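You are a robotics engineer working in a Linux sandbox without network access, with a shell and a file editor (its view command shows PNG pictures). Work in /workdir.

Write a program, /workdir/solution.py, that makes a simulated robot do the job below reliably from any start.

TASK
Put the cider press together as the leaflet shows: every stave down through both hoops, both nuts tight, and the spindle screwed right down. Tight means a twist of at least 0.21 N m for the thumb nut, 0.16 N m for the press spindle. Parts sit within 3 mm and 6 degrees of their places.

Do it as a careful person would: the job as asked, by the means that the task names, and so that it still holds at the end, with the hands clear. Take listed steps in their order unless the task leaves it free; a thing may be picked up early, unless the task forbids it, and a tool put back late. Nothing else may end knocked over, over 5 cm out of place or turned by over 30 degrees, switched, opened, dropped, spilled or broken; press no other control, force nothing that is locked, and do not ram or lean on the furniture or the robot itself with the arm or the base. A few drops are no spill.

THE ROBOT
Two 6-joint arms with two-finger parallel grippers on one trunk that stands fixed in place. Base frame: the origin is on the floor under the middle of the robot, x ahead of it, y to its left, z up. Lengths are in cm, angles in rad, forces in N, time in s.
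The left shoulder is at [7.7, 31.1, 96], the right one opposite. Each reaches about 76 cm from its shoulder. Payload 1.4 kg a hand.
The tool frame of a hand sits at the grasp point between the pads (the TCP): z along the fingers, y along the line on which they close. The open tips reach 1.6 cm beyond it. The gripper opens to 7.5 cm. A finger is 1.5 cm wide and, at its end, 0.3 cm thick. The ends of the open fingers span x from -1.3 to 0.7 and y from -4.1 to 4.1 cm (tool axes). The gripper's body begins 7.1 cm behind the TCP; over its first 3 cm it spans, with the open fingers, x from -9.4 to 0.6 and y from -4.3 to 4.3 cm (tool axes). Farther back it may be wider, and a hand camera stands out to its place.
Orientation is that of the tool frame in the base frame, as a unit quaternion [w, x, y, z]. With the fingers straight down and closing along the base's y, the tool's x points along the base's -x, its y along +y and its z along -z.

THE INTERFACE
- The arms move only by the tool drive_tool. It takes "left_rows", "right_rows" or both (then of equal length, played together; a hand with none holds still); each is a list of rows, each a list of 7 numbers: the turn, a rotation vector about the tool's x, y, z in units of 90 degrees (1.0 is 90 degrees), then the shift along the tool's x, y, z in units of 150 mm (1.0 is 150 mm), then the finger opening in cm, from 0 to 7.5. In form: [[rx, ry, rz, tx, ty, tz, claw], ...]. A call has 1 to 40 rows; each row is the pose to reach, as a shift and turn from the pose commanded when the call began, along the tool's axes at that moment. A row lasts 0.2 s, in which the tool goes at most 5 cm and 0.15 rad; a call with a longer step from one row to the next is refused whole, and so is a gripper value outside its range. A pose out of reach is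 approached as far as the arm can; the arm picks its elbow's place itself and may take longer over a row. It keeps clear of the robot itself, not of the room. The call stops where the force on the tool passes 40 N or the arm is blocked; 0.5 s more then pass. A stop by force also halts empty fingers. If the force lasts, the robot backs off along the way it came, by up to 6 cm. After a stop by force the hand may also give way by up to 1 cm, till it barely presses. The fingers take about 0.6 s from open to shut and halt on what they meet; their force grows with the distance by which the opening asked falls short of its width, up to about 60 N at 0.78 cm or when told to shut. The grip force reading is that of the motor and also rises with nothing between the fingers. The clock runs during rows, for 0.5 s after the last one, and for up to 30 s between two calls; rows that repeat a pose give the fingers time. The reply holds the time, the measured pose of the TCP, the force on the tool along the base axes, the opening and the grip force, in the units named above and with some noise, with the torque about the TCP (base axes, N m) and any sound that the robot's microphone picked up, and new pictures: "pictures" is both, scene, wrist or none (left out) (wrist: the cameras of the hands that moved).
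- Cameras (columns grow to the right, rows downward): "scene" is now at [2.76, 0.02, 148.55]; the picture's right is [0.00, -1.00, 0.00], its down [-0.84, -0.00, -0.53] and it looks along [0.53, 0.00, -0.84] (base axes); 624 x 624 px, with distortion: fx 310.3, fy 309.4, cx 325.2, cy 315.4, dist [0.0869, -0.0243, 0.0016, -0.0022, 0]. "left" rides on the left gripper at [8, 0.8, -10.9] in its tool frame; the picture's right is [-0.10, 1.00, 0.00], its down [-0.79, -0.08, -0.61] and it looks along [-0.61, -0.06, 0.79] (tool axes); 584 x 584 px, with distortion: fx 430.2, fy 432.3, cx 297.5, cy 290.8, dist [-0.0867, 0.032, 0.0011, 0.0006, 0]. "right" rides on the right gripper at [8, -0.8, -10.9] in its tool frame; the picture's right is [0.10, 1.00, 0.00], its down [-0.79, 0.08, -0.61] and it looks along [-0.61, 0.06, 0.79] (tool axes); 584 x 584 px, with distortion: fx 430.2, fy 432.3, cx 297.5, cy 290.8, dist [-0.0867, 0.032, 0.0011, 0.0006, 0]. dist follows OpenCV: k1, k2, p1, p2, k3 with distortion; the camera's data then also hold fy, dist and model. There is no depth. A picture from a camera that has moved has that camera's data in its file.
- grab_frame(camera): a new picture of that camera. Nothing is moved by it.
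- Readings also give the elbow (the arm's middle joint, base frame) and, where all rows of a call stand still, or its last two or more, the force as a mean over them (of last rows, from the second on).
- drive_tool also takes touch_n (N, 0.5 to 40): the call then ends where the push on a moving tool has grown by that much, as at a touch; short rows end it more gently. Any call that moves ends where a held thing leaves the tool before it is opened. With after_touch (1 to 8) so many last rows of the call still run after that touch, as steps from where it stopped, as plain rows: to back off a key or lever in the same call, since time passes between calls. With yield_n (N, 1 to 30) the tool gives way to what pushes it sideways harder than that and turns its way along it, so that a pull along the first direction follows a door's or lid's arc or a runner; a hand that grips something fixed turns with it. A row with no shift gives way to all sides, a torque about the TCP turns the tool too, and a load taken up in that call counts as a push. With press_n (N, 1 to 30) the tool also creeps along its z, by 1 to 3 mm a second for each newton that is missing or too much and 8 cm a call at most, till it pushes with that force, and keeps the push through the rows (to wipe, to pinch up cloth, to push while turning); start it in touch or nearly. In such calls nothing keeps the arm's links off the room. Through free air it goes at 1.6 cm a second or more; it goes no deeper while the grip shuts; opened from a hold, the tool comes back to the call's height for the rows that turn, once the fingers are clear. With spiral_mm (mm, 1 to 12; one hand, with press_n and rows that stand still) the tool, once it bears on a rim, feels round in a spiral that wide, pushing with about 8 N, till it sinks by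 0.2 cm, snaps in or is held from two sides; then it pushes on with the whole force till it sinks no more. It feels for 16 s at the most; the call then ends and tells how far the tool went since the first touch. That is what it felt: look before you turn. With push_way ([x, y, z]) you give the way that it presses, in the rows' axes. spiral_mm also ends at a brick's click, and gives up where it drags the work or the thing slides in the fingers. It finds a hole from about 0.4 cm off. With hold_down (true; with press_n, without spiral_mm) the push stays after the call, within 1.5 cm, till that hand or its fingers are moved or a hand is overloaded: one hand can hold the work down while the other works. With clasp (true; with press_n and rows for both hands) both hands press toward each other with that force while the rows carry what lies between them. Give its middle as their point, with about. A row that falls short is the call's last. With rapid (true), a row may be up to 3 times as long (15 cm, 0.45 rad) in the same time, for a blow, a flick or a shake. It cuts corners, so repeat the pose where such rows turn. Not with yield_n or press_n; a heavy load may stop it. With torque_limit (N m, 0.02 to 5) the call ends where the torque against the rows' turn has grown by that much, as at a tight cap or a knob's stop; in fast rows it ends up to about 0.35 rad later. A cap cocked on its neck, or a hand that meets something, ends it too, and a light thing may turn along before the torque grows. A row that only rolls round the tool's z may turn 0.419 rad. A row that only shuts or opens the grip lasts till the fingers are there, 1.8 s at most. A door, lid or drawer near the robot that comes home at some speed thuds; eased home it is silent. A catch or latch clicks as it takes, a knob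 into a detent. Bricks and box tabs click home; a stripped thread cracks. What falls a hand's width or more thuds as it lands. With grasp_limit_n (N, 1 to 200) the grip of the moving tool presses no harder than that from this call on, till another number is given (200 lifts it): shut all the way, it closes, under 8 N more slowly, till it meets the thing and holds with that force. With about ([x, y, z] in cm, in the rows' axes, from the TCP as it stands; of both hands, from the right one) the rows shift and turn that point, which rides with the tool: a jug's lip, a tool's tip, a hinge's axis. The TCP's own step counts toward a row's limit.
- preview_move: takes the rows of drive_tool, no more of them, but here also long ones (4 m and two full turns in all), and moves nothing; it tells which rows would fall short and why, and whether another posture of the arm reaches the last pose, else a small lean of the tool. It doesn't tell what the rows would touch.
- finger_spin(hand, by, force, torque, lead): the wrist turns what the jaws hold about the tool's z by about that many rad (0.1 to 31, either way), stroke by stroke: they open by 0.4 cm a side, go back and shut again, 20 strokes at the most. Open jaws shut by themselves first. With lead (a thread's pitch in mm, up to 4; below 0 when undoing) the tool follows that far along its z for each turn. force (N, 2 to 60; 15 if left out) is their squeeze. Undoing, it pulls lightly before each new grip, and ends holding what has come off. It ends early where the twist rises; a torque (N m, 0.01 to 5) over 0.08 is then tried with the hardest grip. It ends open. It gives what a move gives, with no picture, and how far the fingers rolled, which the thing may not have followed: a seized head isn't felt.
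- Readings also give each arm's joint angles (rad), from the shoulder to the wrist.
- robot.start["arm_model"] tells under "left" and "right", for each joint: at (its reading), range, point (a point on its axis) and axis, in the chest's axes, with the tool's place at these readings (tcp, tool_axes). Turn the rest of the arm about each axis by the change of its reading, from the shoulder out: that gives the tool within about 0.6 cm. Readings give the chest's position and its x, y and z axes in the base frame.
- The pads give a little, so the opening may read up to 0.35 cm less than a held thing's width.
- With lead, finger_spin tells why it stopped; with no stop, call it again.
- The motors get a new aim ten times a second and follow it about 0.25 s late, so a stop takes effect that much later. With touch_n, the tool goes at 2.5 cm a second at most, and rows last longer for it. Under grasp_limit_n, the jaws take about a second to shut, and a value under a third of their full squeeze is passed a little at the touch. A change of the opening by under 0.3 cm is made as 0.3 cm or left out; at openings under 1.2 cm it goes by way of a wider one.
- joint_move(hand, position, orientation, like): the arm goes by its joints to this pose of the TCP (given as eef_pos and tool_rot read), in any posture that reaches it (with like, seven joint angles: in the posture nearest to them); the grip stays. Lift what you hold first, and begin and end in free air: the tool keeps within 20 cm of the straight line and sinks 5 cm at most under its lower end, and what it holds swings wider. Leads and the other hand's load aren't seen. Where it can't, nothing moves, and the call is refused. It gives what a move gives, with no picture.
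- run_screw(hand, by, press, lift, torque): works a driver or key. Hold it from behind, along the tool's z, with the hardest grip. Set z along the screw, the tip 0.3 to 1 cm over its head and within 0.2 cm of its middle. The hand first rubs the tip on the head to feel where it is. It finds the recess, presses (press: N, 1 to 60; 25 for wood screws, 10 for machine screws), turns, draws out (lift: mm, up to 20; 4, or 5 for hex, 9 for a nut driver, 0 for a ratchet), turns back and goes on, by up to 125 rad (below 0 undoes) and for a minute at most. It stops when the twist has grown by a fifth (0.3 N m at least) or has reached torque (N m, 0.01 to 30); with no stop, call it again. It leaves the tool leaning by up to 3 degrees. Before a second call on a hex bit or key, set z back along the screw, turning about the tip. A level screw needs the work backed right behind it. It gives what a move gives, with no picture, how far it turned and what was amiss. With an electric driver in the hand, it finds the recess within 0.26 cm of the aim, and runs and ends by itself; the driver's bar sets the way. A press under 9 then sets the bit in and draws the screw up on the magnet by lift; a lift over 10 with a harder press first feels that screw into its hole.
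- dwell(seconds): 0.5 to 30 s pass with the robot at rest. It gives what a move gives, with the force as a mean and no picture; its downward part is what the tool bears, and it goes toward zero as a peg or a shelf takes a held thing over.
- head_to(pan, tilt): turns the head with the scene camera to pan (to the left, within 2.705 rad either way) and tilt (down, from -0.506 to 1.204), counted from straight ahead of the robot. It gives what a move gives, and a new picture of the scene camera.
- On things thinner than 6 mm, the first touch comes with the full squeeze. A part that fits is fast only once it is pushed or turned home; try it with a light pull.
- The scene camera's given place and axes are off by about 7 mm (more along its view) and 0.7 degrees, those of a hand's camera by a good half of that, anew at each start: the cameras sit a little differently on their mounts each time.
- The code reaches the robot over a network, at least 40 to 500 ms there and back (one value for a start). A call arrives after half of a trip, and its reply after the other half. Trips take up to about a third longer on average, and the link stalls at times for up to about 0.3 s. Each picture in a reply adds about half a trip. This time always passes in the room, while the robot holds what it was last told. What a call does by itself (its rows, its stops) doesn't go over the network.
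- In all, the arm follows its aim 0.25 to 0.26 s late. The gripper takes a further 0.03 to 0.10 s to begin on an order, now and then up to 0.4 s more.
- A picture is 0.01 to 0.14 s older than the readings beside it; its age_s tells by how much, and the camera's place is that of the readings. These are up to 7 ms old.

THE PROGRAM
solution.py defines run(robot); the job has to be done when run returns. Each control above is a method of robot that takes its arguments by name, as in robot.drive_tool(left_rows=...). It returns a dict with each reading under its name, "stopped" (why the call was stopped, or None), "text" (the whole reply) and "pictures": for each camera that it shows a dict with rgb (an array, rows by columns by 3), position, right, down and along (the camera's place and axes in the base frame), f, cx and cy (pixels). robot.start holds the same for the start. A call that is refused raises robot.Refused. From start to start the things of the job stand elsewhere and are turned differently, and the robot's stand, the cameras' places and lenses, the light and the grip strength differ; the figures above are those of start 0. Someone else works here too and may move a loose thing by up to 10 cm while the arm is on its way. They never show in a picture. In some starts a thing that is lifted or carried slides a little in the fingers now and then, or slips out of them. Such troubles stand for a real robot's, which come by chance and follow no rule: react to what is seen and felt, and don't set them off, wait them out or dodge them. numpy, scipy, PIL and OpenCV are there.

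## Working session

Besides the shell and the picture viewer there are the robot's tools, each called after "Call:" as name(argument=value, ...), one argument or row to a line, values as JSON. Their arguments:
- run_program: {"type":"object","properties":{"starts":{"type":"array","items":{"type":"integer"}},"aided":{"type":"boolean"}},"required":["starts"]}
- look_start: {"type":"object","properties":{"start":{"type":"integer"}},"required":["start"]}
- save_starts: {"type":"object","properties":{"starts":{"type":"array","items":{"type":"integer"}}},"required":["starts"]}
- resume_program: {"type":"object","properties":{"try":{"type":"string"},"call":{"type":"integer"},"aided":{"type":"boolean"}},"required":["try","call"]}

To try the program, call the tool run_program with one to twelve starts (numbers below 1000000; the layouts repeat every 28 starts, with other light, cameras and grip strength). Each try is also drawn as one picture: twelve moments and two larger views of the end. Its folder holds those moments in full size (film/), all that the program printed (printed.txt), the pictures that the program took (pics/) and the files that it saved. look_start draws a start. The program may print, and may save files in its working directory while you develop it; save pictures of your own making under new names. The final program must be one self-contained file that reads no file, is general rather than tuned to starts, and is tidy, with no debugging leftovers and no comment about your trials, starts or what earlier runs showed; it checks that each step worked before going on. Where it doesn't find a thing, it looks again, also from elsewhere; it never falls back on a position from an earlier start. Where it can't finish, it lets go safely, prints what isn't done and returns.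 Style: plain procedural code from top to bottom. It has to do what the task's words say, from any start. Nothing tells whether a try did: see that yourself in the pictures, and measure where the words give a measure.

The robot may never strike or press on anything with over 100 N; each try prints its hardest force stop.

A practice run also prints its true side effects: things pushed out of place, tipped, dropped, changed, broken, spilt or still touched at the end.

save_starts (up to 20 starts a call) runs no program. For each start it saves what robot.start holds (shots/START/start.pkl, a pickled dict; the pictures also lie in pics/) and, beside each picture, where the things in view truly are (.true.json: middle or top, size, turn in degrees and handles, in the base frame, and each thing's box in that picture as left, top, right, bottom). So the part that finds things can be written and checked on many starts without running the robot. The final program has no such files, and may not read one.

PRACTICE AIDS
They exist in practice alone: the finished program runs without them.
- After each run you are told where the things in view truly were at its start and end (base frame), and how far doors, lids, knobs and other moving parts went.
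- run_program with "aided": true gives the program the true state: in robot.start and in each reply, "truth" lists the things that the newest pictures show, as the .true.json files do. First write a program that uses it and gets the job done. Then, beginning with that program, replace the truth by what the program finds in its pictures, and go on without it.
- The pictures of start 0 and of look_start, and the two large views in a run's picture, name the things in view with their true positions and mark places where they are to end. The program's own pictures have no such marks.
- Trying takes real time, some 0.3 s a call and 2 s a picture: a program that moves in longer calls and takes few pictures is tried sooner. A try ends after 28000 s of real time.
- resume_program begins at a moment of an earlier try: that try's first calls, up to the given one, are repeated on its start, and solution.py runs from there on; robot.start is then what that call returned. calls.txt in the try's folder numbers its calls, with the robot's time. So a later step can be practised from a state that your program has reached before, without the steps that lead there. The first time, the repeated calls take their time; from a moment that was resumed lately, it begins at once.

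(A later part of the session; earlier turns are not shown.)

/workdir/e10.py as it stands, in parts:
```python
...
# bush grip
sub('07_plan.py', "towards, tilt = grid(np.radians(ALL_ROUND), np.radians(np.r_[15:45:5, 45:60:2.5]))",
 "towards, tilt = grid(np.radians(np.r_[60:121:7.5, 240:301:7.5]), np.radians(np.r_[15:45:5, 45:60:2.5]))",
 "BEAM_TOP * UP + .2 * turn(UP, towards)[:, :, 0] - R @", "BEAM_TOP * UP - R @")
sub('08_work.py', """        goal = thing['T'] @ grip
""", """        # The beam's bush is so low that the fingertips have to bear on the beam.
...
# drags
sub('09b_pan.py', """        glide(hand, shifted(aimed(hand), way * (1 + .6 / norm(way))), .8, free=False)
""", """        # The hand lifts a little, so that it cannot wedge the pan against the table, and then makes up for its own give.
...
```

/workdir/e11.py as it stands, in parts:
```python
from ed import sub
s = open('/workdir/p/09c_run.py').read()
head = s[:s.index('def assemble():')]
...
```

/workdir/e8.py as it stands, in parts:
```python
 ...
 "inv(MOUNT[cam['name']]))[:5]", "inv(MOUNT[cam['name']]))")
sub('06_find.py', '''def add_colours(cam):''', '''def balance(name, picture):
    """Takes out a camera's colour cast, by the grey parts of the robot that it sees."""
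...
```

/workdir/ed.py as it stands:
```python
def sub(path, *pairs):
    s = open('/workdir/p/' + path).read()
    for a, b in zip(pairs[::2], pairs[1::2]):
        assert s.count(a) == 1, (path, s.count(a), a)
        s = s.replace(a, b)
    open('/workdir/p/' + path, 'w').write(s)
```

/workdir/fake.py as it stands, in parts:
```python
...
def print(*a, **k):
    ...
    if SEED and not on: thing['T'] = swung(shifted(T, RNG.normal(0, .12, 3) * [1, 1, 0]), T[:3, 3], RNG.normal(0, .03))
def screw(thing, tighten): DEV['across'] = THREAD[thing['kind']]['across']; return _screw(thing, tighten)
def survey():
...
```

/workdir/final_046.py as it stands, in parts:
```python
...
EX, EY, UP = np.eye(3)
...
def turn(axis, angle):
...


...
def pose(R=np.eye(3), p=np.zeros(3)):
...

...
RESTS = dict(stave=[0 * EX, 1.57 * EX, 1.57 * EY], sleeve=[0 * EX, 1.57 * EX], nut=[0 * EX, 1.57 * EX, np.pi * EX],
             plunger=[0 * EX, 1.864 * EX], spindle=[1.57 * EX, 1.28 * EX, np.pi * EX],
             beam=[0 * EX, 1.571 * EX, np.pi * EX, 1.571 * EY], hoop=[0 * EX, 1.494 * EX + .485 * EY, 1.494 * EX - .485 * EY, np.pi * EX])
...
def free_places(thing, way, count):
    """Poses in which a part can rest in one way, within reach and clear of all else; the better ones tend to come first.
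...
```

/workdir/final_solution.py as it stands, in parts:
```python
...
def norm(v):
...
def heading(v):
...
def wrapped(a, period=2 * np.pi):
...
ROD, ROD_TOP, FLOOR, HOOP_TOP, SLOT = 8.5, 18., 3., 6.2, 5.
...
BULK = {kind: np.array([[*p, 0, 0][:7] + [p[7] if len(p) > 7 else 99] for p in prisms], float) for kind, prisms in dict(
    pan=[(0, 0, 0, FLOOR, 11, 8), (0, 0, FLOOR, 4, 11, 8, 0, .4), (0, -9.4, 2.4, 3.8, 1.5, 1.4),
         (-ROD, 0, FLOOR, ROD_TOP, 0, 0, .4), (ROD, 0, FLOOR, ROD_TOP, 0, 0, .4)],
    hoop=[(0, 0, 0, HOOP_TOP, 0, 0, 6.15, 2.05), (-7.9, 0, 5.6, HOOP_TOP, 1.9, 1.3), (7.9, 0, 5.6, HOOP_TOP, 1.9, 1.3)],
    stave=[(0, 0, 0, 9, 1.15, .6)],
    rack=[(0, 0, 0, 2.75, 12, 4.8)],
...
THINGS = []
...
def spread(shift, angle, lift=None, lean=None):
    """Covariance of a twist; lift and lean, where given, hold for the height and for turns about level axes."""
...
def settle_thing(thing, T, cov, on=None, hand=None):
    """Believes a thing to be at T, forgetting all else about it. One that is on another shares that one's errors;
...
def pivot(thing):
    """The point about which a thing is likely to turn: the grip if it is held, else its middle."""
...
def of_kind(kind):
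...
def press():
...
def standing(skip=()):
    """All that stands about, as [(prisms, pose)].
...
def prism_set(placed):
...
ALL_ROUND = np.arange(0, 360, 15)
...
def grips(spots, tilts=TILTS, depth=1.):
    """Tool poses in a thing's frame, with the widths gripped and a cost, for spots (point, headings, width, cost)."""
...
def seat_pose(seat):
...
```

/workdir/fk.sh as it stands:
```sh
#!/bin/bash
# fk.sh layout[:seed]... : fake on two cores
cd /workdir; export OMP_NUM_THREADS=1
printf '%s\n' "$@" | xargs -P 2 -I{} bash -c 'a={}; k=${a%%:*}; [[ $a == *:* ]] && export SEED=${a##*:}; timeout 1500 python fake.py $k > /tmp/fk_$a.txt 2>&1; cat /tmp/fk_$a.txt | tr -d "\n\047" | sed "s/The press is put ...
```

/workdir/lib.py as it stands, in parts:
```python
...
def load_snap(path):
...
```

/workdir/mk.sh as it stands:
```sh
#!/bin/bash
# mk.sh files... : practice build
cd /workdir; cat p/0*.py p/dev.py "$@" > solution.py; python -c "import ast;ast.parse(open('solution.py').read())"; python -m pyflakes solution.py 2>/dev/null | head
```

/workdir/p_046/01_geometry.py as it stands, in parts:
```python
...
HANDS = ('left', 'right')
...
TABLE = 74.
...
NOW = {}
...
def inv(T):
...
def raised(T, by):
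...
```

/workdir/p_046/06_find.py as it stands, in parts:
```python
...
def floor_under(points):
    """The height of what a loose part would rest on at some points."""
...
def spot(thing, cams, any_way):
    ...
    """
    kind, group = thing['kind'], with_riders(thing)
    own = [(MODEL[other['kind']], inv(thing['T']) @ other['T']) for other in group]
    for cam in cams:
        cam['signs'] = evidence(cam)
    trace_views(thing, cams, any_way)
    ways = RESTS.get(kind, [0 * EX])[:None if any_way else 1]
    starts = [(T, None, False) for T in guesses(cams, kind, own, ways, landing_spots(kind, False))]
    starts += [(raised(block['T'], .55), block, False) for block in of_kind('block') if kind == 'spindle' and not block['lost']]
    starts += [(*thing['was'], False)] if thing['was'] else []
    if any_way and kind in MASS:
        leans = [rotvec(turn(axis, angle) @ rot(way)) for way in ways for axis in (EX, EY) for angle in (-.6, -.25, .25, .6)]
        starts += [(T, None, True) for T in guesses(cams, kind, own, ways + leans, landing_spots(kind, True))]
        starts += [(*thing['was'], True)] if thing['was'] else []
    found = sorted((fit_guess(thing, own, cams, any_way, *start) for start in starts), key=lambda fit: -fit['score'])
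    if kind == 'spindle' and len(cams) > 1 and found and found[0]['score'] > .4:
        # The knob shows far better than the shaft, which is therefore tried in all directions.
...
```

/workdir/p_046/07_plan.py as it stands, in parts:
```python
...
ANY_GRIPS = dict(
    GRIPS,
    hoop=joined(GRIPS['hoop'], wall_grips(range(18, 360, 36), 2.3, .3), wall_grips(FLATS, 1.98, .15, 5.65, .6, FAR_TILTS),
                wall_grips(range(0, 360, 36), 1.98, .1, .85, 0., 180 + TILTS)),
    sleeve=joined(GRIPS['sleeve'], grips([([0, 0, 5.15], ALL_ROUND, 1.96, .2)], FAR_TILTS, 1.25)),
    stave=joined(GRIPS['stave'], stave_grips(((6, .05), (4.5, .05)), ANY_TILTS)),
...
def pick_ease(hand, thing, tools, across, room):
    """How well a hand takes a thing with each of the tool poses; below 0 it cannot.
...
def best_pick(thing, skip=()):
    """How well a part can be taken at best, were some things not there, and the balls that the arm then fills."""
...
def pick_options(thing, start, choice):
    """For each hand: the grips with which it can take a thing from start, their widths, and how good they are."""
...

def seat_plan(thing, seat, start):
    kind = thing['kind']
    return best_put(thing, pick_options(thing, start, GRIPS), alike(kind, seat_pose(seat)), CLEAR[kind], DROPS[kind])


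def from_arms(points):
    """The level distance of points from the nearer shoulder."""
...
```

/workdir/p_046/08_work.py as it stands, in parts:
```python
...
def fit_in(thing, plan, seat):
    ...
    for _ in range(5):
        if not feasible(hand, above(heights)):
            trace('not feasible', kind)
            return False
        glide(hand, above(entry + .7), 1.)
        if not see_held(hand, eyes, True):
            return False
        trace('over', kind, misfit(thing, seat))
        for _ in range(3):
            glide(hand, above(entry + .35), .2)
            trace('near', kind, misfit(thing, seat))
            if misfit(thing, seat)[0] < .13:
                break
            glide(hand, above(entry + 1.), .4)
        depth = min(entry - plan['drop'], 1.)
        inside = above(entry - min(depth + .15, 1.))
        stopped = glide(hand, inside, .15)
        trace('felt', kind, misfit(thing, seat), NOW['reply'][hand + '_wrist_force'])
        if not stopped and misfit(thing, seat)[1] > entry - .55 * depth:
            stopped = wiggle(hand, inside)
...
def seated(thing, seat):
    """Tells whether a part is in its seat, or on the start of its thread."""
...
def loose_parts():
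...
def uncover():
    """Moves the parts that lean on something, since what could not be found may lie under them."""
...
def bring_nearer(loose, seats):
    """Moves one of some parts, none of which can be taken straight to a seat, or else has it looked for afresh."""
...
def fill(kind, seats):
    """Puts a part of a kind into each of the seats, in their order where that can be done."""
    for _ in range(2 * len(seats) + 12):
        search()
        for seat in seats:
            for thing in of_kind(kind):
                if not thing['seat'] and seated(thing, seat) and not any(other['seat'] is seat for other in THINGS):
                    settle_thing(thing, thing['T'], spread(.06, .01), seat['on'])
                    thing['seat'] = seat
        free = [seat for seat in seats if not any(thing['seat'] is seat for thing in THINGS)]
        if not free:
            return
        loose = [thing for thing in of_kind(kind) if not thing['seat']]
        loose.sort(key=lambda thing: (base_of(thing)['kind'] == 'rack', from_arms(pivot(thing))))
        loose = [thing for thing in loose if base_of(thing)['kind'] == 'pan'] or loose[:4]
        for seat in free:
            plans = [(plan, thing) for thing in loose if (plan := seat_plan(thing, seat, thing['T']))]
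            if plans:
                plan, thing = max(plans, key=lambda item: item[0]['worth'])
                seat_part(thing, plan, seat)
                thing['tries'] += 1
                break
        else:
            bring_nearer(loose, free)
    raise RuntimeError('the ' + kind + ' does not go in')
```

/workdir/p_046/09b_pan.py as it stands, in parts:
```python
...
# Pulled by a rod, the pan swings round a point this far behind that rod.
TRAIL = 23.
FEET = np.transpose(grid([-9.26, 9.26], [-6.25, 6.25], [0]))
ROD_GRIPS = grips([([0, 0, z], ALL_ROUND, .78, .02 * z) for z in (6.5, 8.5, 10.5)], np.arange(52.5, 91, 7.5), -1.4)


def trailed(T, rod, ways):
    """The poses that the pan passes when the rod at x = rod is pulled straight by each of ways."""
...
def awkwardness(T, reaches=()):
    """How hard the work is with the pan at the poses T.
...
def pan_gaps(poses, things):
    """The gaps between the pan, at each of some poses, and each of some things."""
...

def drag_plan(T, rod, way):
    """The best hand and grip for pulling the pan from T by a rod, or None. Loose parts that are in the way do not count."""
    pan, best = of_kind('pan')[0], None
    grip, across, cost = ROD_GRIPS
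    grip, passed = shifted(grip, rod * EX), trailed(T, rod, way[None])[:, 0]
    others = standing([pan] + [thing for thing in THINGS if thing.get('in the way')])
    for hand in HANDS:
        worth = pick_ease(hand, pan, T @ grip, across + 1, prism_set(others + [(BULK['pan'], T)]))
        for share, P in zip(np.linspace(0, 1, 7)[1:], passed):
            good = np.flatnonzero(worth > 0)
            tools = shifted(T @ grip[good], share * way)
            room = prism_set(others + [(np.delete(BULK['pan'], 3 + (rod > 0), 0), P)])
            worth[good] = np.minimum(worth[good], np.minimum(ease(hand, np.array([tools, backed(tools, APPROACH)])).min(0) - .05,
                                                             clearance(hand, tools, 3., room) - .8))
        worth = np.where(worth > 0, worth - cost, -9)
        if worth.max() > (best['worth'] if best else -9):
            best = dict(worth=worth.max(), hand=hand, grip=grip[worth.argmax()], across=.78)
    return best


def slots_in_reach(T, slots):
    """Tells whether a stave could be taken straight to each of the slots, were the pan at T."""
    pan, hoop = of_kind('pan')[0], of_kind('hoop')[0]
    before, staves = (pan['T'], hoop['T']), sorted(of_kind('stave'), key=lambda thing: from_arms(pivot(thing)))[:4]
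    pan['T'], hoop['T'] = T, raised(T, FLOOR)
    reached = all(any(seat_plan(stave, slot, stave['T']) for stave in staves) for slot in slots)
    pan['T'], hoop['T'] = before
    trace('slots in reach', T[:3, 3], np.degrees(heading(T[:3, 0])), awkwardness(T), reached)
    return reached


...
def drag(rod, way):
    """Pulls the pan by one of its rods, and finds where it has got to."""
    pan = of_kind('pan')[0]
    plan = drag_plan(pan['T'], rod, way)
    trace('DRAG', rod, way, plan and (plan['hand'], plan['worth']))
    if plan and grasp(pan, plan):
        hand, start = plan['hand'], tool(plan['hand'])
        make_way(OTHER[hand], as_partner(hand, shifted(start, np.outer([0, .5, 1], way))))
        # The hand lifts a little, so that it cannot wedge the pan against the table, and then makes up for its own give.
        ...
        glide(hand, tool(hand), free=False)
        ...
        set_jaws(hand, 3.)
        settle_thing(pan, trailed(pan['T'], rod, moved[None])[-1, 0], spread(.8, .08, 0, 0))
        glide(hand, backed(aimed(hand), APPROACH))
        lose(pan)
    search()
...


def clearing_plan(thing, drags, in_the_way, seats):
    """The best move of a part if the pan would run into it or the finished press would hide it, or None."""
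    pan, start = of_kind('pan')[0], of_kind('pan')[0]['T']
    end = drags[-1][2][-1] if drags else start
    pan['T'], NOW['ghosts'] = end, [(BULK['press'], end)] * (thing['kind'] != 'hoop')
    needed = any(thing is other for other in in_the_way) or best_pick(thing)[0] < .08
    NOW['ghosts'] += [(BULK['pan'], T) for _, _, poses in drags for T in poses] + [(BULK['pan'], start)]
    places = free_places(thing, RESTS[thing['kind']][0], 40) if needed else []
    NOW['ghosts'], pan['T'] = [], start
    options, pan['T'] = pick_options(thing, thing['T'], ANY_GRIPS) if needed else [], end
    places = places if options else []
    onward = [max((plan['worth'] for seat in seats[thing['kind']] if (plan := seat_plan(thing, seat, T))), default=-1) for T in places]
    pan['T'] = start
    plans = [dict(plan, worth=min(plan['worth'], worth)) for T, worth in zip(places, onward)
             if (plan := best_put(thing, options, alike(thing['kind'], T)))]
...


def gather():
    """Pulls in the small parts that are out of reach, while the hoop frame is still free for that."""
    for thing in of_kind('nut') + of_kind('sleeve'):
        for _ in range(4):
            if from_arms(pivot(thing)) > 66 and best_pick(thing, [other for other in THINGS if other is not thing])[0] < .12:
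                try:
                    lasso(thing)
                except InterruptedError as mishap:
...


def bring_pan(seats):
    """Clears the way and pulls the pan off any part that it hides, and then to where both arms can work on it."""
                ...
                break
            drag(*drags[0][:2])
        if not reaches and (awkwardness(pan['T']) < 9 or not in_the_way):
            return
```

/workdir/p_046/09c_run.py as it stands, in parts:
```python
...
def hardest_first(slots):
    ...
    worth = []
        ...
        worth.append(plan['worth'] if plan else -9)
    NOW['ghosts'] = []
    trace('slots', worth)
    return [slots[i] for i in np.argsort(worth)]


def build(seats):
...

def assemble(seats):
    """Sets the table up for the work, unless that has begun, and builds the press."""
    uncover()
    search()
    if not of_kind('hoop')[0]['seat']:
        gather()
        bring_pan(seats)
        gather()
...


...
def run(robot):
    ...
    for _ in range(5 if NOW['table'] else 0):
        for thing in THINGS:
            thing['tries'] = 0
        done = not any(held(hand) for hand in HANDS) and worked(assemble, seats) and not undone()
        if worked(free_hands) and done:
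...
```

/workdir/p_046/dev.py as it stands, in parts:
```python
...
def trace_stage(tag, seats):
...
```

```bash
cd /workdir && python - <<'EOF'
from ed import sub
sub('09b_pan.py',
"TRAIL = 23.", "TRAIL = 20.",
'''def drag_plan(T, rod, way):''',
'''def pose_press(T):
    """Takes the pan to be at T, with all that is on it."""
    change = T @ inv(of_kind('pan')[0]['T'])
    for thing in press():
        thing['T'] = change @ thing['T']


def drag_plan(T, rod, way):''',
'''    others = standing([pan] + [thing for thing in THINGS if thing.get('in the way')])
    for hand in HANDS:
        worth = pick_ease(hand, pan, T @ grip, across + 1, prism_set(others + [(BULK['pan'], T)]))
''',
'''    others = standing(press() + [thing for thing in THINGS if thing.get('in the way')])

    def room_with(bulk, P):
        return prism_set(others + [(bulk, P)] + [(BULK[part['kind']], P @ inv(pan['T']) @ part['T']) for part in press()[1:]])

    for hand in HANDS:
        worth = pick_ease(hand, pan, T @ grip, across + 1, room_with(BULK['pan'], T))
''',
"room = prism_set(others + [(np.delete(BULK['pan'], 3 + (rod > 0), 0), P)])",
"room = room_with(np.delete(BULK['pan'], 3 + (rod > 0), 0), P)",
'''    """Tells whether a stave could be taken straight to each of the slots, were the pan at T."""
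    pan, hoop = of_kind('pan')[0], of_kind('hoop')[0]
    before, staves = (pan['T'], hoop['T']), sorted(of_kind('stave'), key=lambda thing: from_arms(pivot(thing)))[:4]
    pan['T'], hoop['T'] = T, raised(T, FLOOR)
    reached = all(any(seat_plan(stave, slot, stave['T']) for stave in staves) for slot in slots)
    pan['T'], hoop['T'] = before
''',
'''    """Tells whether a stave could be taken straight to each of the free slots, were the pan at T."""
    hoop, before = of_kind('hoop')[0], [thing['T'] for thing in THINGS]
    pose_press(T)
    hoop['T'] = hoop['T'] if hoop['seat'] else raised(T, FLOOR)
    staves = [stave for stave in of_kind('stave') if not stave['seat']]
    reached = all(any(seat_plan(stave, slot, stave['T']) for stave in staves) for slot in free_seats(slots))
    for thing, P in zip(THINGS, before):
        thing['T'] = P
''',
'''        settle_thing(pan, trailed(pan['T'], rod, moved[None])[-1, 0], spread(.8, .08, 0, 0))
''',
'''        pose_press(trailed(pan['T'], rod, moved[None])[-1, 0])
        settle_thing(pan, pan['T'], spread(.8, .08, 0, 0))
''',
'''    pan, start = of_kind('pan')[0], of_kind('pan')[0]['T']
    end = drags[-1][2][-1] if drags else start
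    pan['T'], NOW['ghosts'] = end, [(BULK['press'], end)] * (thing['kind'] != 'hoop')
''',
'''    start = of_kind('pan')[0]['T']
    end = drags[-1][2][-1] if drags else start
    pose_press(end)
    NOW['ghosts'] = [(BULK['press'], end)] * (thing['kind'] != 'hoop')
''',
'''    NOW['ghosts'], pan['T'] = [], start
    options, pan['T'] = pick_options(thing, thing['T'], ANY_GRIPS) if needed else [], end
    places = places if options else []
    onward = [max((plan['worth'] for seat in seats[thing['kind']] if (plan := seat_plan(thing, seat, T))), default=-1) for T in places]
    pan['T'] = start
''',
'''    NOW['ghosts'] = []
    onward = [max((plan['worth'] for seat in seats[thing['kind']] if (plan := seat_plan(thing, seat, T))), default=-1) for T in places]
    pose_press(start)
    options = pick_options(thing, thing['T'], ANY_GRIPS) if needed else []
''',
'''def bring_pan(seats):''',
'''def hidden_parts():
    """The parts on the table that could be taken but for the press."""
    outside = [thing for thing in loose_parts() if floor_under(pivot(thing)[None])[0] == TABLE]
    return [thing for thing in outside if best_pick(thing)[0] < 0 < best_pick(thing, press())[0]]


def bring_pan(seats):''',
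'''    for _ in range(3):
        picks = [best_pick(thing, [pan]) for thing in loose_parts() if best_pick(thing)[0] < 0]
        reaches = [balls for worth, balls in picks if worth > 0]
''',
'''    for _ in range(4):
        hidden = hidden_parts()
        reaches = [best_pick(thing, press())[1] for thing in hidden]
''',
'''            drag(*drags[0][:2])
        if not reaches and (awkwardness(pan['T']) < 9 or not in_the_way):
''',
'''            drag(*drags[0][:2])
            if hidden and all(best_pick(thing)[0] > .15 for thing in hidden):
                break
        if not hidden and (awkwardness(pan['T']) < 9 or not in_the_way and not drags):
''')
sub('07_plan.py', '''def seat_plan(thing, seat, start):''',
'''def free_seats(seats):
    return [seat for seat in seats if not any(thing['seat'] is seat for thing in THINGS)]


def seat_plan(thing, seat, start):''')
sub('08_work.py',
"seated(thing, seat) and not any(other['seat'] is seat for other in THINGS):", "seated(thing, seat) and free_seats([seat]):",
"        free = [seat for seat in seats if not any(thing['seat'] is seat for thing in THINGS)]\n", "        free = free_seats(seats)\n",
'''['kind'] == 'pan'] or loose[:4]
        for seat in free:
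            plans = [(plan, thing) for thing in loose if (plan := seat_plan(thing, seat, thing['T']))]
''',
'''['kind'] == 'pan'] or loose
        for seat, some in [(seat, some) for seat in free for some in (loose[:4], loose[4:])]:
            plans = [(plan, thing) for thing in some if (plan := seat_plan(thing, seat, thing['T']))]
''',
"bring_nearer(loose, free)", "bring_nearer(loose[:4], free)")
sub('06_find.py',
'''    starts += [(raised(block['T'], .55), block, False)''',
'''    # A half turn of the pan hardly shows, but would mix up the parts that are on it.
    starts = [start for start in starts if kind != 'pan' or len(group) == 1 or start[0][:3, 0] @ thing['T'][:3, 0] > 0]
    starts += [(raised(block['T'], .55), block, False)''')
sub('09c_run.py',
'''def assemble(seats):
    """Sets the table up for the work, unless that has begun, and builds the press."""
    uncover()
''',
'''def assemble(seats):
    """Sets the table up for the work and builds the press. If the work has got stuck before, the press is pulled to a better place."""
    stuck = any(thing['tries'] > 5 and not thing['seat'] for thing in THINGS)
    for thing in THINGS:
        thing['tries'] = 0
    uncover()
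''',
'''        gather()
    trace_stage('pan', seats)''',
'''        gather()
    elif stuck:
        bring_pan(seats)
    trace_stage('pan', seats)''',
'''        for thing in THINGS:
            thing['tries'] = 0
        done =''', '''        done =''')
EOF
grep -n "tries" p/0*.py | cut -c1-170; grep -n "def inv" -A6 p/01_geometry.py; diff -r p p_046 | grep -c '^[<>]'
```

```text
p/03_edges.py:59:        entries = np.where(slope < 0, t, -1e9)
p/03_edges.py:60:        enter, leave = np.maximum.reduceat(entries, at), np.minimum.reduceat(np.where(slope < 0, 1e9, t), at)
p/03_edges.py:61:        face = np.maximum.reduceat(np.where(entries == np.repeat(enter, n), index, 0), at)
p/03_edges.py:182:        tries = int(np.clip(12 * wide, 30, 200)) if search else 0
p/03_edges.py:183:        U = np.vstack([0 * u, RANDOM.normal(size=(tries, len(u))) * spread * RANDOM.uniform(.3, 1.2, (tries, 1))])
p/04_belief.py:106:                       lost=True, was=None, checked=False, tries=0))
p/07_plan.py:128:    worth[good] = np.where(gap > max(.17 - .1 * thing['tries'], -.1), (worth[good] + .2 * np.clip(gap, 0, .5)) * (1 - .5 * np.abs(tools[good, 2, 1])), -1
p/07_plan.py:159:        cost = cost + RANDOM.uniform(0, .15 * thing['tries'], len(cost)) + .1 * thing['tries']
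p/08_work.py:303:    thing = min(loose, key=lambda thing: thing['tries'])
p/08_work.py:304:    thing['tries'] += 1
p/08_work.py:305:    if thing['tries'] > 9:
p/08_work.py:344:                thing['tries'] += 1
p/09c_run.py:48:    stuck = any(thing['tries'] > 5 and not thing['seat'] for thing in THINGS)
p/09c_run.py:50:        thing['tries'] = 0
53:def inv(T):
54-    return np.linalg.inv(T)
55-
56-
57-def carried(T, points):
58-    """Points given in the frames T, in the outer frame."""
59-    return np.asarray(points, float) @ np.swapaxes(T[..., :3, :3], -1, -2) + T[..., None, :3, 3]
--
142:def inverse(hand, T):
143-    """Joint angles for tool poses; beyond reach the elbow's angle falls below its limit."""
144-    R = T[..., :3, :3]
145-    w = T[..., :3, 3] - R @ TCP - SHOULDER[hand]
146-    M = turn(UP, -heading(w)) @ R
147-    pitch = np.arctan2(M[..., 0, 2], M[..., 2, 2]) % (2 * np.pi)
148-    out, high = norm(w[..., :2]) - OUTSET - LINKS[2] * np.sin(pitch), w[..., 2] - LINKS[2] * np.cos(pitch)
91
```

```bash
cd /workdir && python - <<'EOF'
from ed import sub
sub('09b_pan.py',
'''    onward = [max((plan['worth'] for seat in seats[thing['kind']] if (plan := seat_plan(thing, seat, T))), default=-1) for T in places]
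    pose_press(start)
    options = pick_options(thing, thing['T'], ANY_GRIPS) if needed else []
''',
'''    onward = [max((plan['worth'] for seat in free_seats(seats) if (plan := seat_plan(thing, seat, T))), default=-1) for T in places]
    pose_press(start)
''',
'''    start = of_kind('pan')[0]['T']
    end =''', '''    start, options = of_kind('pan')[0]['T'], pick_options(thing, thing['T'], ANY_GRIPS)
    end =''',
"40) if needed else []", "40) if needed and options else []",
"clearing_plan(thing, drags, in_the_way, seats)\n                settled", "clearing_plan(thing, drags, in_the_way, seats[thing['kind']])\n                settled")
s = open('fake.py').read()
if 'STUCK' not in s:
    s = s.replace("def screw(thing, tighten):", '''_bring_pan = bring_pan
def bring_pan(seats):
    _bring_pan(seats)
    if os.environ.get('STUCK') and not of_kind('hoop')[0]['seat']:
        x, y, a = map(float, os.environ['STUCK'].split(',')); of_kind('pan')[0]['T'] = pose(turn(UP, np.radians(a)), [x, y, TABLE])
        for t in loose_parts():
            if pan_gaps(of_kind('pan')[0]['T'], [t])[0] < 3: t['T'] = free_places(t, RESTS[t['kind']][0], 5)[0]
def screw(thing, tighten):''')
    open('fake.py', 'w').write(s)
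EOF
time STUCK=57.8,-18,1 ./fk.sh 14:1 14:2; grep -E "DRAG|RELAY|slots|STAGE|pan at" f/fake14_1.txt | cut -c1-150
```

```text
Still running in the background as job /tmp/bash_jobs.1000/c6941242c975 (pid 7560).
```

```bash
cd /workdir && grep -E "DRAG|RELAY|slots|STAGE|pan at|TROUBLE" f/fake14_1.txt | cut -c1-150; echo;  grep -E "DRAG|RELAY|slots|STAGE|pan at|TROUBLE" f/fake14_2.txt | cut -c1-150
```

```text
[2 6] STAGE survey cpu 0
[16 43] DRAGS 1 21.24 ((8.50 [-4.92 -18.35]) (8.50 [-12.99 -7.50]) (-8.50 [0.00 15.00])) 14.10 (plunger)
[16 43] RELAY plunger right 0.92 [48.53 -33.59 74.00] [59.88 -45.47 74.00]
[25 60] DRAG -8.50 [4.92 -18.35 0.00] (right 0.02)
[37 90] pan at [60.52 -22.69 73.97] [0.00 0.00 0.00 0.00 0.00 0.00] 34.75
[37 90] DRAG 8.50 [-12.00 0.00 0.00] (right 0.02)
[49 116] pan at [52.76 -25.27 73.97] [0.00 0.00 0.00 0.00 0.00 0.00] 25.39
[49 116] slots in reach [50.86 -12.33 73.97] 93.20 14.68 True
[49 116] DRAGS 0 25.92 ((8.50 [-6.00 10.39]) (8.50 [1.50 2.60])) 14.68 ()
[49 116] RELAY spindle right 0.54 [73.75 -0.21 76.30] [47.00 -49.20 76.29]
[63 158] slots in reach [50.86 -12.33 73.97] 93.20 14.68 True
[63 158] DRAG 8.50 [-6.00 10.39 0.00] (left 0.02)
[76 192] pan at [49.93 -14.41 73.97] [0.00 0.00 0.00 0.00 0.00 0.00] 15.47
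[76 192] slots in reach [49.26 -12.46 73.97] 93.08 13.61 True
[76 192] DRAG -8.50 [-2.12 2.12 0.00] (right 0.02)
[89 225] pan at [49.05 -12.10 73.97] [0.00 0.00 0.00 0.00 0.00 0.00] 13.21
[89 225] slots in reach [49.23 -12.33 73.97] 89.44 13.51 True
[89 225] STAGE pan cpu 81
[103 265] STAGE hoop cpu 82
[103 265] slots (0.07 -9 -9 -9 -9 -9 -9 -9 0.38 0.53)
[229 618] RELAY stave right 0.24 [48.72 22.49 74.54] [54.72 -33.88 74.00]
[239 649] RELAY stave right 0.23 [54.67 -33.80 74.00] [56.51 -34.85 74.00]
[248 667] RELAY stave right 0.24 [56.53 -34.82 74.00] [52.53 -3.68 74.00]
[257 686] RELAY stave right 0.17 [52.74 -3.64 74.00] [50.86 -35.43 74.00]
[266 707] RELAY stave right 0.31 [50.85 -35.34 74.00] [61.23 -31.83 74.00]
[275 723] RELAY stave right 0.23 [61.15 -31.78 74.00] [50.50 -4.71 74.00]
[284 742] RELAY stave right 0.22 [50.47 -4.53 74.00] [51.82 -30.70 74.00]
[293 762] RELAY stave right -0.01 [51.88 -30.75 74.00] [56.87 -35.21 74.00]
[302 778] RELAY stave right -0.11 [56.92 -35.36 74.00] [47.46 -30.37 74.00]
[311 798] TROUBLE Traceback (most recent call last):
[312 802] slots in reach [57.80 -18.00 74.00] 1.00 24.03 False
[312 802] DRAGS 0 24.03 () () ()
[312 802] slots in reach [57.80 -18.00 74.00] 1.00 24.03 False
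[312 802] STAGE pan cpu 379
[312 802] STAGE hoop cpu 379
[312 802] slots (0.63 0.63 0.80 0.80 0.56 -9 0.56 0.71 0.80 0.71)
[312 802] RELAY stave right 0.32 [47.43 -30.36 74.00] [69.00 -29.83 74.00]
[321 820] RELAY stave right 0.28 [69.09 -29.88 74.00] [55.28 -31.80 74.00]
[330 839] RELAY stave right 0.33 [55.14 -31.85 74.00] [64.99 -31.07 74.00]
[339 858] RELAY stave right 0.26 [65.08 -31.25 74.00] [56.92 -33.76 74.00]
[348 874] RELAY stave right 0.27 [56.79 -33.78 74.00] [58.12 -33.56 74.00]
[357 895] RELAY stave right 0.26 [58.21 -33.37 74.00] [57.43 -33.75 74.00]
[366 909] RELAY stave right 0.20 [57.50 -33.74 74.00] [48.60 -5.63 74.00]
[375 932] RELAY stave right 0.10 [48.71 -5.54 74.00] [46.93 -33.38 74.00]

[2 6] STAGE survey cpu 0
[16 41] DRAGS 1 20.82 ((-8.50 [0.00 -15.00]) (8.50 [-8.49 8.49]) (8.50 [-6.00 0.00])) 14.66 (plunger)
[16 41] RELAY plunger right 0.92 [48.05 -33.15 74.00] [57.56 -41.81 74.00]
[25 58] DRAG -8.50 [0.00 -15.00 0.00] (right 0.02)
[38 95] pan at [56.51 -20.42 73.97] [0.00 0.00 0.00 0.00 0.00 0.00] 30.47
[38 95] slots in reach [52.12 -9.90 73.97] 2.34 13.98 True
[38 95] DRAGS 0 29.57 ((-8.50 [-3.88 14.49]) (-8.50 [-2.60 1.50])) 13.98 ()
[38 95] RELAY spindle right 0.48 [73.58 -0.48 76.30] [45.90 -32.86 76.29]
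[50 131] slots in reach [52.12 -9.90 73.97] 2.34 13.98 True
[50 131] DRAG -8.50 [-3.88 14.49 0.00] (right 0.02)
[62 161] pan at [54.55 -10.40 73.97] [0.00 0.00 0.00 0.00 0.00 0.00] 16.29
[62 161] slots in reach [52.40 -9.86 73.97] -0.11 14.17 True
[62 161] DRAG -8.50 [-2.60 1.50 0.00] (right 0.02)
[76 197] pan at [51.97 -9.72 73.97] [0.00 0.00 0.00 0.00 0.00 0.00] 13.75
[76 197] slots in reach [51.83 -8.98 73.97] 1.94 13.17 True
[76 197] STAGE pan cpu 80
[89 228] STAGE hoop cpu 81
[89 228] slots (0.28 0.28 -9 -9 0.18 -9 0.20 -0.09 0.48 0.55)
[215 584] RELAY stave left 0.29 [48.31 22.25 74.54] [55.48 -4.48 74.00]
[224 603] RELAY stave right 0.30 [55.37 -4.61 74.00] [56.10 -4.88 74.00]
[234 631] RELAY stave right 0.28 [56.12 -4.87 74.00] [55.07 -31.59 74.00]
[243 654] RELAY stave right 0.27 [54.97 -31.52 74.00] [52.31 -30.37 74.00]
[252 671] RELAY stave right 0.21 [52.15 -30.34 74.00] [50.40 -3.43 74.00]
[261 691] RELAY stave right 0.22 [50.39 -3.30 74.00] [49.48 -4.68 74.00]
[270 706] RELAY stave left 0.17 [49.54 -4.61 74.00] [45.95 -5.20 74.00]
[280 731] RELAY stave right 0.09 [45.81 -5.26 74.00] [52.46 -31.38 74.00]
[290 757] RELAY stave right -0.04 [52.53 -31.38 74.00] [54.49 -33.08 74.00]
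[299 777] TROUBLE Traceback (most recent call last):
[300 780] slots in reach [57.80 -18.00 74.00] 1.00 24.03 False
[300 780] DRAGS 0 24.03 () () ()
[300 780] slots in reach [57.80 -18.00 74.00] 1.00 24.03 False
[300 780] STAGE pan cpu 432
[300 780] STAGE hoop cpu 432
[300 780] slots (0.11 -9 0.44 0.44 0.44 -9 -9 0.44 0.44 -9)
[300 780] RELAY stave right 0.35 [54.56 -33.13 74.00] [56.90 -7.10 74.00]
[309 801] RELAY stave right 0.31 [56.98 -7.02 74.00] [63.02 -32.19 74.00]
[318 821] RELAY stave right 0.30 [63.08 -32.23 74.00] [55.31 -6.35 74.00]
[327 843] RELAY stave right 0.24 [55.27 -6.33 74.00] [51.87 -4.24 74.00]
[336 862] RELAY stave right 0.24 [51.99 -4.15 74.00] [57.27 -34.63 74.00]
```

```bash
cd /workdir && kill -- -$(cat /tmp/bash_jobs.1000/c6941242c975/pid); cat > t_rod.py <<'EOF'
exec(open('/workdir/lib.py').read())
seats = load_snap('/workdir/runs/047_start490/snap_hoop.pkl')
pan, hoop = of_kind('pan')[0], of_kind('hoop')[0]
pose_press(pose(turn(UP, .02), [57.8, -18, 74]))
for s, slot in zip(of_kind('stave'), seats['stave']): s.update(T=seat_pose(slot), on=hoop, seat=slot)
print([(t['kind'], t['T'][:2, 3]) for t in loose_parts()])
for rod in (-ROD, ROD):
  for z in (5.5, 6.5, 7.5, 10.5, 11.5, 12.5, 13.5):
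    row = []
    for depth in (-1.4, -.7, 0, .5):
        ROD_GRIPS = grips([([0, 0, z], ALL_ROUND, .78, .02 * z)], np.arange(30, 91, 7.5), depth)
        p = drag_plan(pan['T'], rod, np.array([-6., 0, 0]))
        row.append('      --      ' if not p else '%s h%4.0f t%3.0f  ' % (p['hand'][0], np.degrees(heading(p['grip'][:3, 2])), np.degrees(np.arccos(-p['grip'][2, 2]))))
    print(rod, z, *row)
EOF
python t_rod.py
```

```text
[('beam', array([69.26, 25.55])), ('plunger', array([58.78, -44.51])), ('spindle', array([50.93, -39.21])), ('sleeve', array([64.18, -38.43])), ('sleeve', array([51.24, -46.24])), ('nut', array([43.82, -56.94])), ('nut', array([61.33, -63.60]))]
-8.5 5.5       --             --             --             --      
-8.5 6.5       --             --             --             --      
-8.5 7.5       --             --             --             --      
-8.5 10.5       --             --             --             --      
-8.5 11.5       --             --       r h   0 t 60   r h   0 t 52  
-8.5 12.5       --       r h   0 t 38   r h   0 t 30   r h   0 t 30  
-8.5 13.5 r h 105 t 30   r h   0 t 30   r h   0 t 30   r h   0 t 30  
8.5 5.5       --             --             --             --      
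8.5 6.5       --             --             --             --      
8.5 7.5       --             --             --             --      
8.5 10.5       --             --             --             --      
8.5 11.5       --             --             --       r h -15 t 38  
8.5 12.5 r h  30 t 45   r h  30 t 45   r h  15 t 38   r h  15 t 38  
8.5 13.5 r h  15 t 45   r h  15 t 45   r h  15 t 45   r h  15 t 45  
```

```bash
cd /workdir && python - <<'EOF'
from ed import sub
sub('09b_pan.py',
'''np.arange(52.5, 91, 7.5), -1.4)
''', '''np.arange(52.5, 91, 7.5), -1.4)
# Once the hoops are on, the rods are only free higher up.
HIGH_ROD_GRIPS = grips([([0, 0, 12.5], ALL_ROUND, .78, 0)], np.arange(30, 76, 7.5), -.7)
''',
"    grip, across, cost = ROD_GRIPS\n", "    grip, across, cost = HIGH_ROD_GRIPS if of_kind('hoop')[0]['seat'] else ROD_GRIPS\n")
EOF
cat > p/x14.py <<'EOF'
# leaves the pan at a bad pose, then goes on as usual
_bring_pan, _awk, _slots = bring_pan, awkwardness, slots_in_reach
def bring_pan(seats):
    global awkwardness, slots_in_reach
    if of_kind('hoop')[0]['seat']: return _bring_pan(seats)
    def bad(T, reaches=()):
        if reaches: return _awk(T, reaches)
        return 2.5 * norm(T[..., :2, 3] - [58, -18]) + 30 * np.abs(wrapped(heading(T[..., :3, 0]), np.pi))
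    awkwardness, slots_in_reach = bad, lambda T, s: True
    try: _bring_pan(seats)
    finally: awkwardness, slots_in_reach = _awk, _slots
EOF
(STUCK=57.8,-18,1 timeout 560 ./fk.sh 14:1 14:2); for k in 1 2; do grep -E "DRAG|slots|STAGE|pan at|TROUBLE" f/fake14_$k.txt | sed -n '/TROUBLE/,$p' | cut -c1-150; done
```

```text
grep: f/fake14_1.txt: binary file matches
grep: f/fake14_2.txt: binary file matches
```

```bash
cd /workdir && ps aux | grep fake.py | grep -v grep | cut -c1-150; pkill -f fake.py; sleep 1; for k in 1 2; do grep -a -E "DRAG|slots|STAGE|pan at|TROUBLE" f/fake14_$k.txt | cut -c1-150 | tail -12; done
```

```text
agent     7570  0.0  0.0   7696  3272 ?        S    08:54   0:00 timeout 1500 python fake.py 14
agent     7571  0.0  0.0   7696  3244 ?        S    08:54   0:00 timeout 1500 python fake.py 14
agent     7762  0.0  0.0   7696  3248 ?        S    09:04   0:00 timeout 1500 python fake.py 14
agent     7763  0.0  0.0   7696  3248 ?        S    09:04   0:00 timeout 1500 python fake.py 14
[89 225] STAGE pan cpu 86
[103 265] STAGE hoop cpu 86
[103 265] slots (0.07 -9 -9 -9 -9 -9 -9 -9 0.38 0.53)

[394 978] DRAGS 0 24.03 () () ()
[394 978] slots in reach [57.80 -18.00 74.00] 1.00 24.03 False
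[394 978] STAGE pan cpu 648
[394 978] STAGE hoop cpu 648
[394 978] slots (0.53 0.53 0.80 0.80 0.71 -9 0.16 0.77 0.80 0.71)
[475 1146] TROUBLE Traceback (most recent call last):
[476 1149] slots in reach [57.80 -18.00 74.00] 1.00 24.03 False
[476 1149] DRAGS 0 24.03 () () ()
[76 197] pan at [51.97 -9.72 73.97] [0.00 0.00 0.00 0.00 0.00 0.00] 13.75
[76 197] slots in reach [51.83 -8.98 73.97] 1.94 13.17 True
[76 197] STAGE pan cpu 84
[89 228] STAGE hoop cpu 85
[89 228] slots (0.28 0.28 -9 -9 0.18 -9 0.20 -0.09 0.48 0.55)
[383 978] TROUBLE Traceback (most recent call last):
[384 983] slots in reach [57.80 -18.00 74.00] 1.00 24.03 False
[384 983] DRAGS 0 24.03 () () ()
[384 983] slots in reach [57.80 -18.00 74.00] 1.00 24.03 False
[384 983] STAGE pan cpu 750
[384 983] STAGE hoop cpu 750
[384 983] slots (0.11 -9 0.44 0.44 0.44 -9 -9 0.44 0.44 -9)
```

```bash
cd /workdir && ps aux | grep -c "[f]ake.py"; ./mk.sh p/x14.py
```

```text
0
```

Call:
run_program(
  starts=[518,546],
)

```text
start 518: the program ran to its end; ended at 2510 s after 1055 calls; force stops 0; side effects: none; picture: runs/048_start518/film.png
truly, at the start (base frame, cm): press pan middle [58.9, -12.4, 83.0], turned 1.0 degrees; hoop frame middle [67.9, -52.5, 77.1], turned -97.0 degrees; stave middle [48.7, 21.9, 79.1], turned -93.0 degrees; stave middle [48.5, 17.3, 79.1], turned -93.0 degrees; stave middle [48.3, 12.7, 79.1], turned -93.0 degrees; stave middle [48.1, 8.1, 79.1], turned -93.0 degrees; stave middle [47.8, 3.6, 79.1], turned -93.0 degrees; stave middle [53.9, 21.7, 79.1], turned -93.0 degrees; stave middle [53.7, 17.1, 79.1], turned -93.0 degrees; stave middle [53.5, 12.5, 79.1], turned -93.0 degrees; stave middle [53.3, 7.9, 79.1], turned -93.0 degrees; stave middle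 [53.0, 3.3, 79.1], turned -93.0 degrees; wooden plunger middle [48.1, -33.8, 79.2], turned -15.0 degrees; crossbeam middle [68.9, 25.1, 75.1], turned 95.0 degrees; spacer sleeve middle [51.4, -46.5, 76.8], turned -1.0 degrees; thumb nut middle [68.4, -68.5, 74.8], turned 118.0 degrees
truly, at the end (base frame, cm): press pan middle [54.5, -19.2, 83.0], turned -5.0 degrees; hoop frame middle [54.6, -17.7, 80.1], turned -5.0 degrees; stave middle [59.6, -18.1, 81.5], turned 85.0 degrees; stave middle [56.6, -13.1, 81.5], turned -23.0 degrees; stave middle [55.8, -22.6, 81.5], turned -167.0 degrees; stave middle [52.7, -22.3, 81.5], turned 157.0 degrees; stave middle [58.4, -21.0, 81.5], turned -131.0 degrees; stave middle [50.9, -14.4, 81.5], turned -131.0 degrees; stave middle [53.6, -12.8, 81.5], turned -166.0 degrees; stave middle [58.9, -15.2, 81.5], turned -59.0 degrees; stave middle [49.7, -17.3, 81.5], turned -95.0 degrees; stave middle [50.3, -20.3, 81.5], turned -59.0 degrees; wooden plunger middle [54.5, -17.7, 82.2], turned -65.0 degrees; crossbeam middle [54.6, -17.7, 89.9], turned -5.0 degrees; spacer sleeve middle [46.1, -17.0, 86.0], turned -22.0 degrees; spacer sleeve middle [63.1, -18.5, 86.0], turned 145.0 degrees
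Trouble: I cannot reach to put in the stave
Looking again: the nut has slipped out
The press is put together.
The spindle was tightened to a reading of 0.61 N m.
The nut was tightened to a reading of 0.77 N m.
The nut was tightened to a reading of 0.64 N m.

start 546: the program ran to its end; ended at 2882 s after 1139 calls; force stops 2, the hardest at 40 N; side effects: none; picture: runs/048_start546/film.png
truly, at the start (base frame, cm): press pan middle [58.9, -12.4, 83.0], turned 1.0 degrees; hoop frame middle [67.9, -52.5, 77.1], turned -97.0 degrees; stave middle [48.7, 21.9, 79.1], turned -93.0 degrees; stave middle [48.5, 17.3, 79.1], turned -93.0 degrees; stave middle [48.3, 12.7, 79.1], turned -93.0 degrees; stave middle [48.1, 8.1, 79.1], turned -93.0 degrees; stave middle [47.8, 3.6, 79.1], turned -93.0 degrees; stave middle [53.9, 21.7, 79.1], turned -93.0 degrees; stave middle [53.7, 17.1, 79.1], turned -93.0 degrees; stave middle [53.5, 12.5, 79.1], turned -93.0 degrees; stave middle [53.3, 7.9, 79.1], turned -93.0 degrees; stave middle [53.0, 3.3, 79.1], turned -93.0 degrees; wooden plunger middle [48.1, -33.8, 79.2], turned -15.0 degrees; crossbeam middle [68.9, 25.1, 75.1], turned 95.0 degrees; spacer sleeve middle [51.4, -46.5, 76.8], turned -1.0 degrees; spacer sleeve middle [64.3, -38.7, 76.8], turned 88.0 degrees
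truly, at the end (base frame, cm): press pan middle [56.1, -17.7, 83.0], turned -16.0 degrees; hoop frame middle [56.5, -16.3, 80.1], turned -17.0 degrees; stave middle [51.7, -14.9, 81.5], turned -107.0 degrees; stave middle [59.3, -12.1, 81.5], turned 145.0 degrees; stave middle [53.7, -20.4, 81.5], turned -34.0 degrees; stave middle [56.4, -11.2, 81.5], turned -179.0 degrees; stave middle [56.6, -21.2, 81.5], turned -178.0 degrees; stave middle [61.3, -17.6, 81.5], turned -107.0 degrees; stave middle [53.4, -12.3, 81.5], turned -143.0 degrees; stave middle [59.5, -20.2, 81.5], turned -142.0 degrees; stave middle [61.2, -14.6, 81.5], turned -71.0 degrees; stave middle [51.8, -17.9, 81.5], turned -70.0 degrees; wooden plunger middle [56.5, -16.3, 82.2], turned -31.0 degrees; crossbeam middle [56.4, -16.3, 89.9], turned -16.0 degrees; spacer sleeve middle [48.3, -13.9, 86.0], turned 28.0 degrees; thumb nut middle [48.3, -13.9, 91.4], turned 11.0 degrees
Trouble: I cannot reach to put in the stave
Looking again: the beam has slipped out
The press is put together.
The spindle was tightened to a reading of 0.52 N m.
The nut was tightened to a reading of 0.42 N m.
The nut was tightened to a reading of 0.45 N m.
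```

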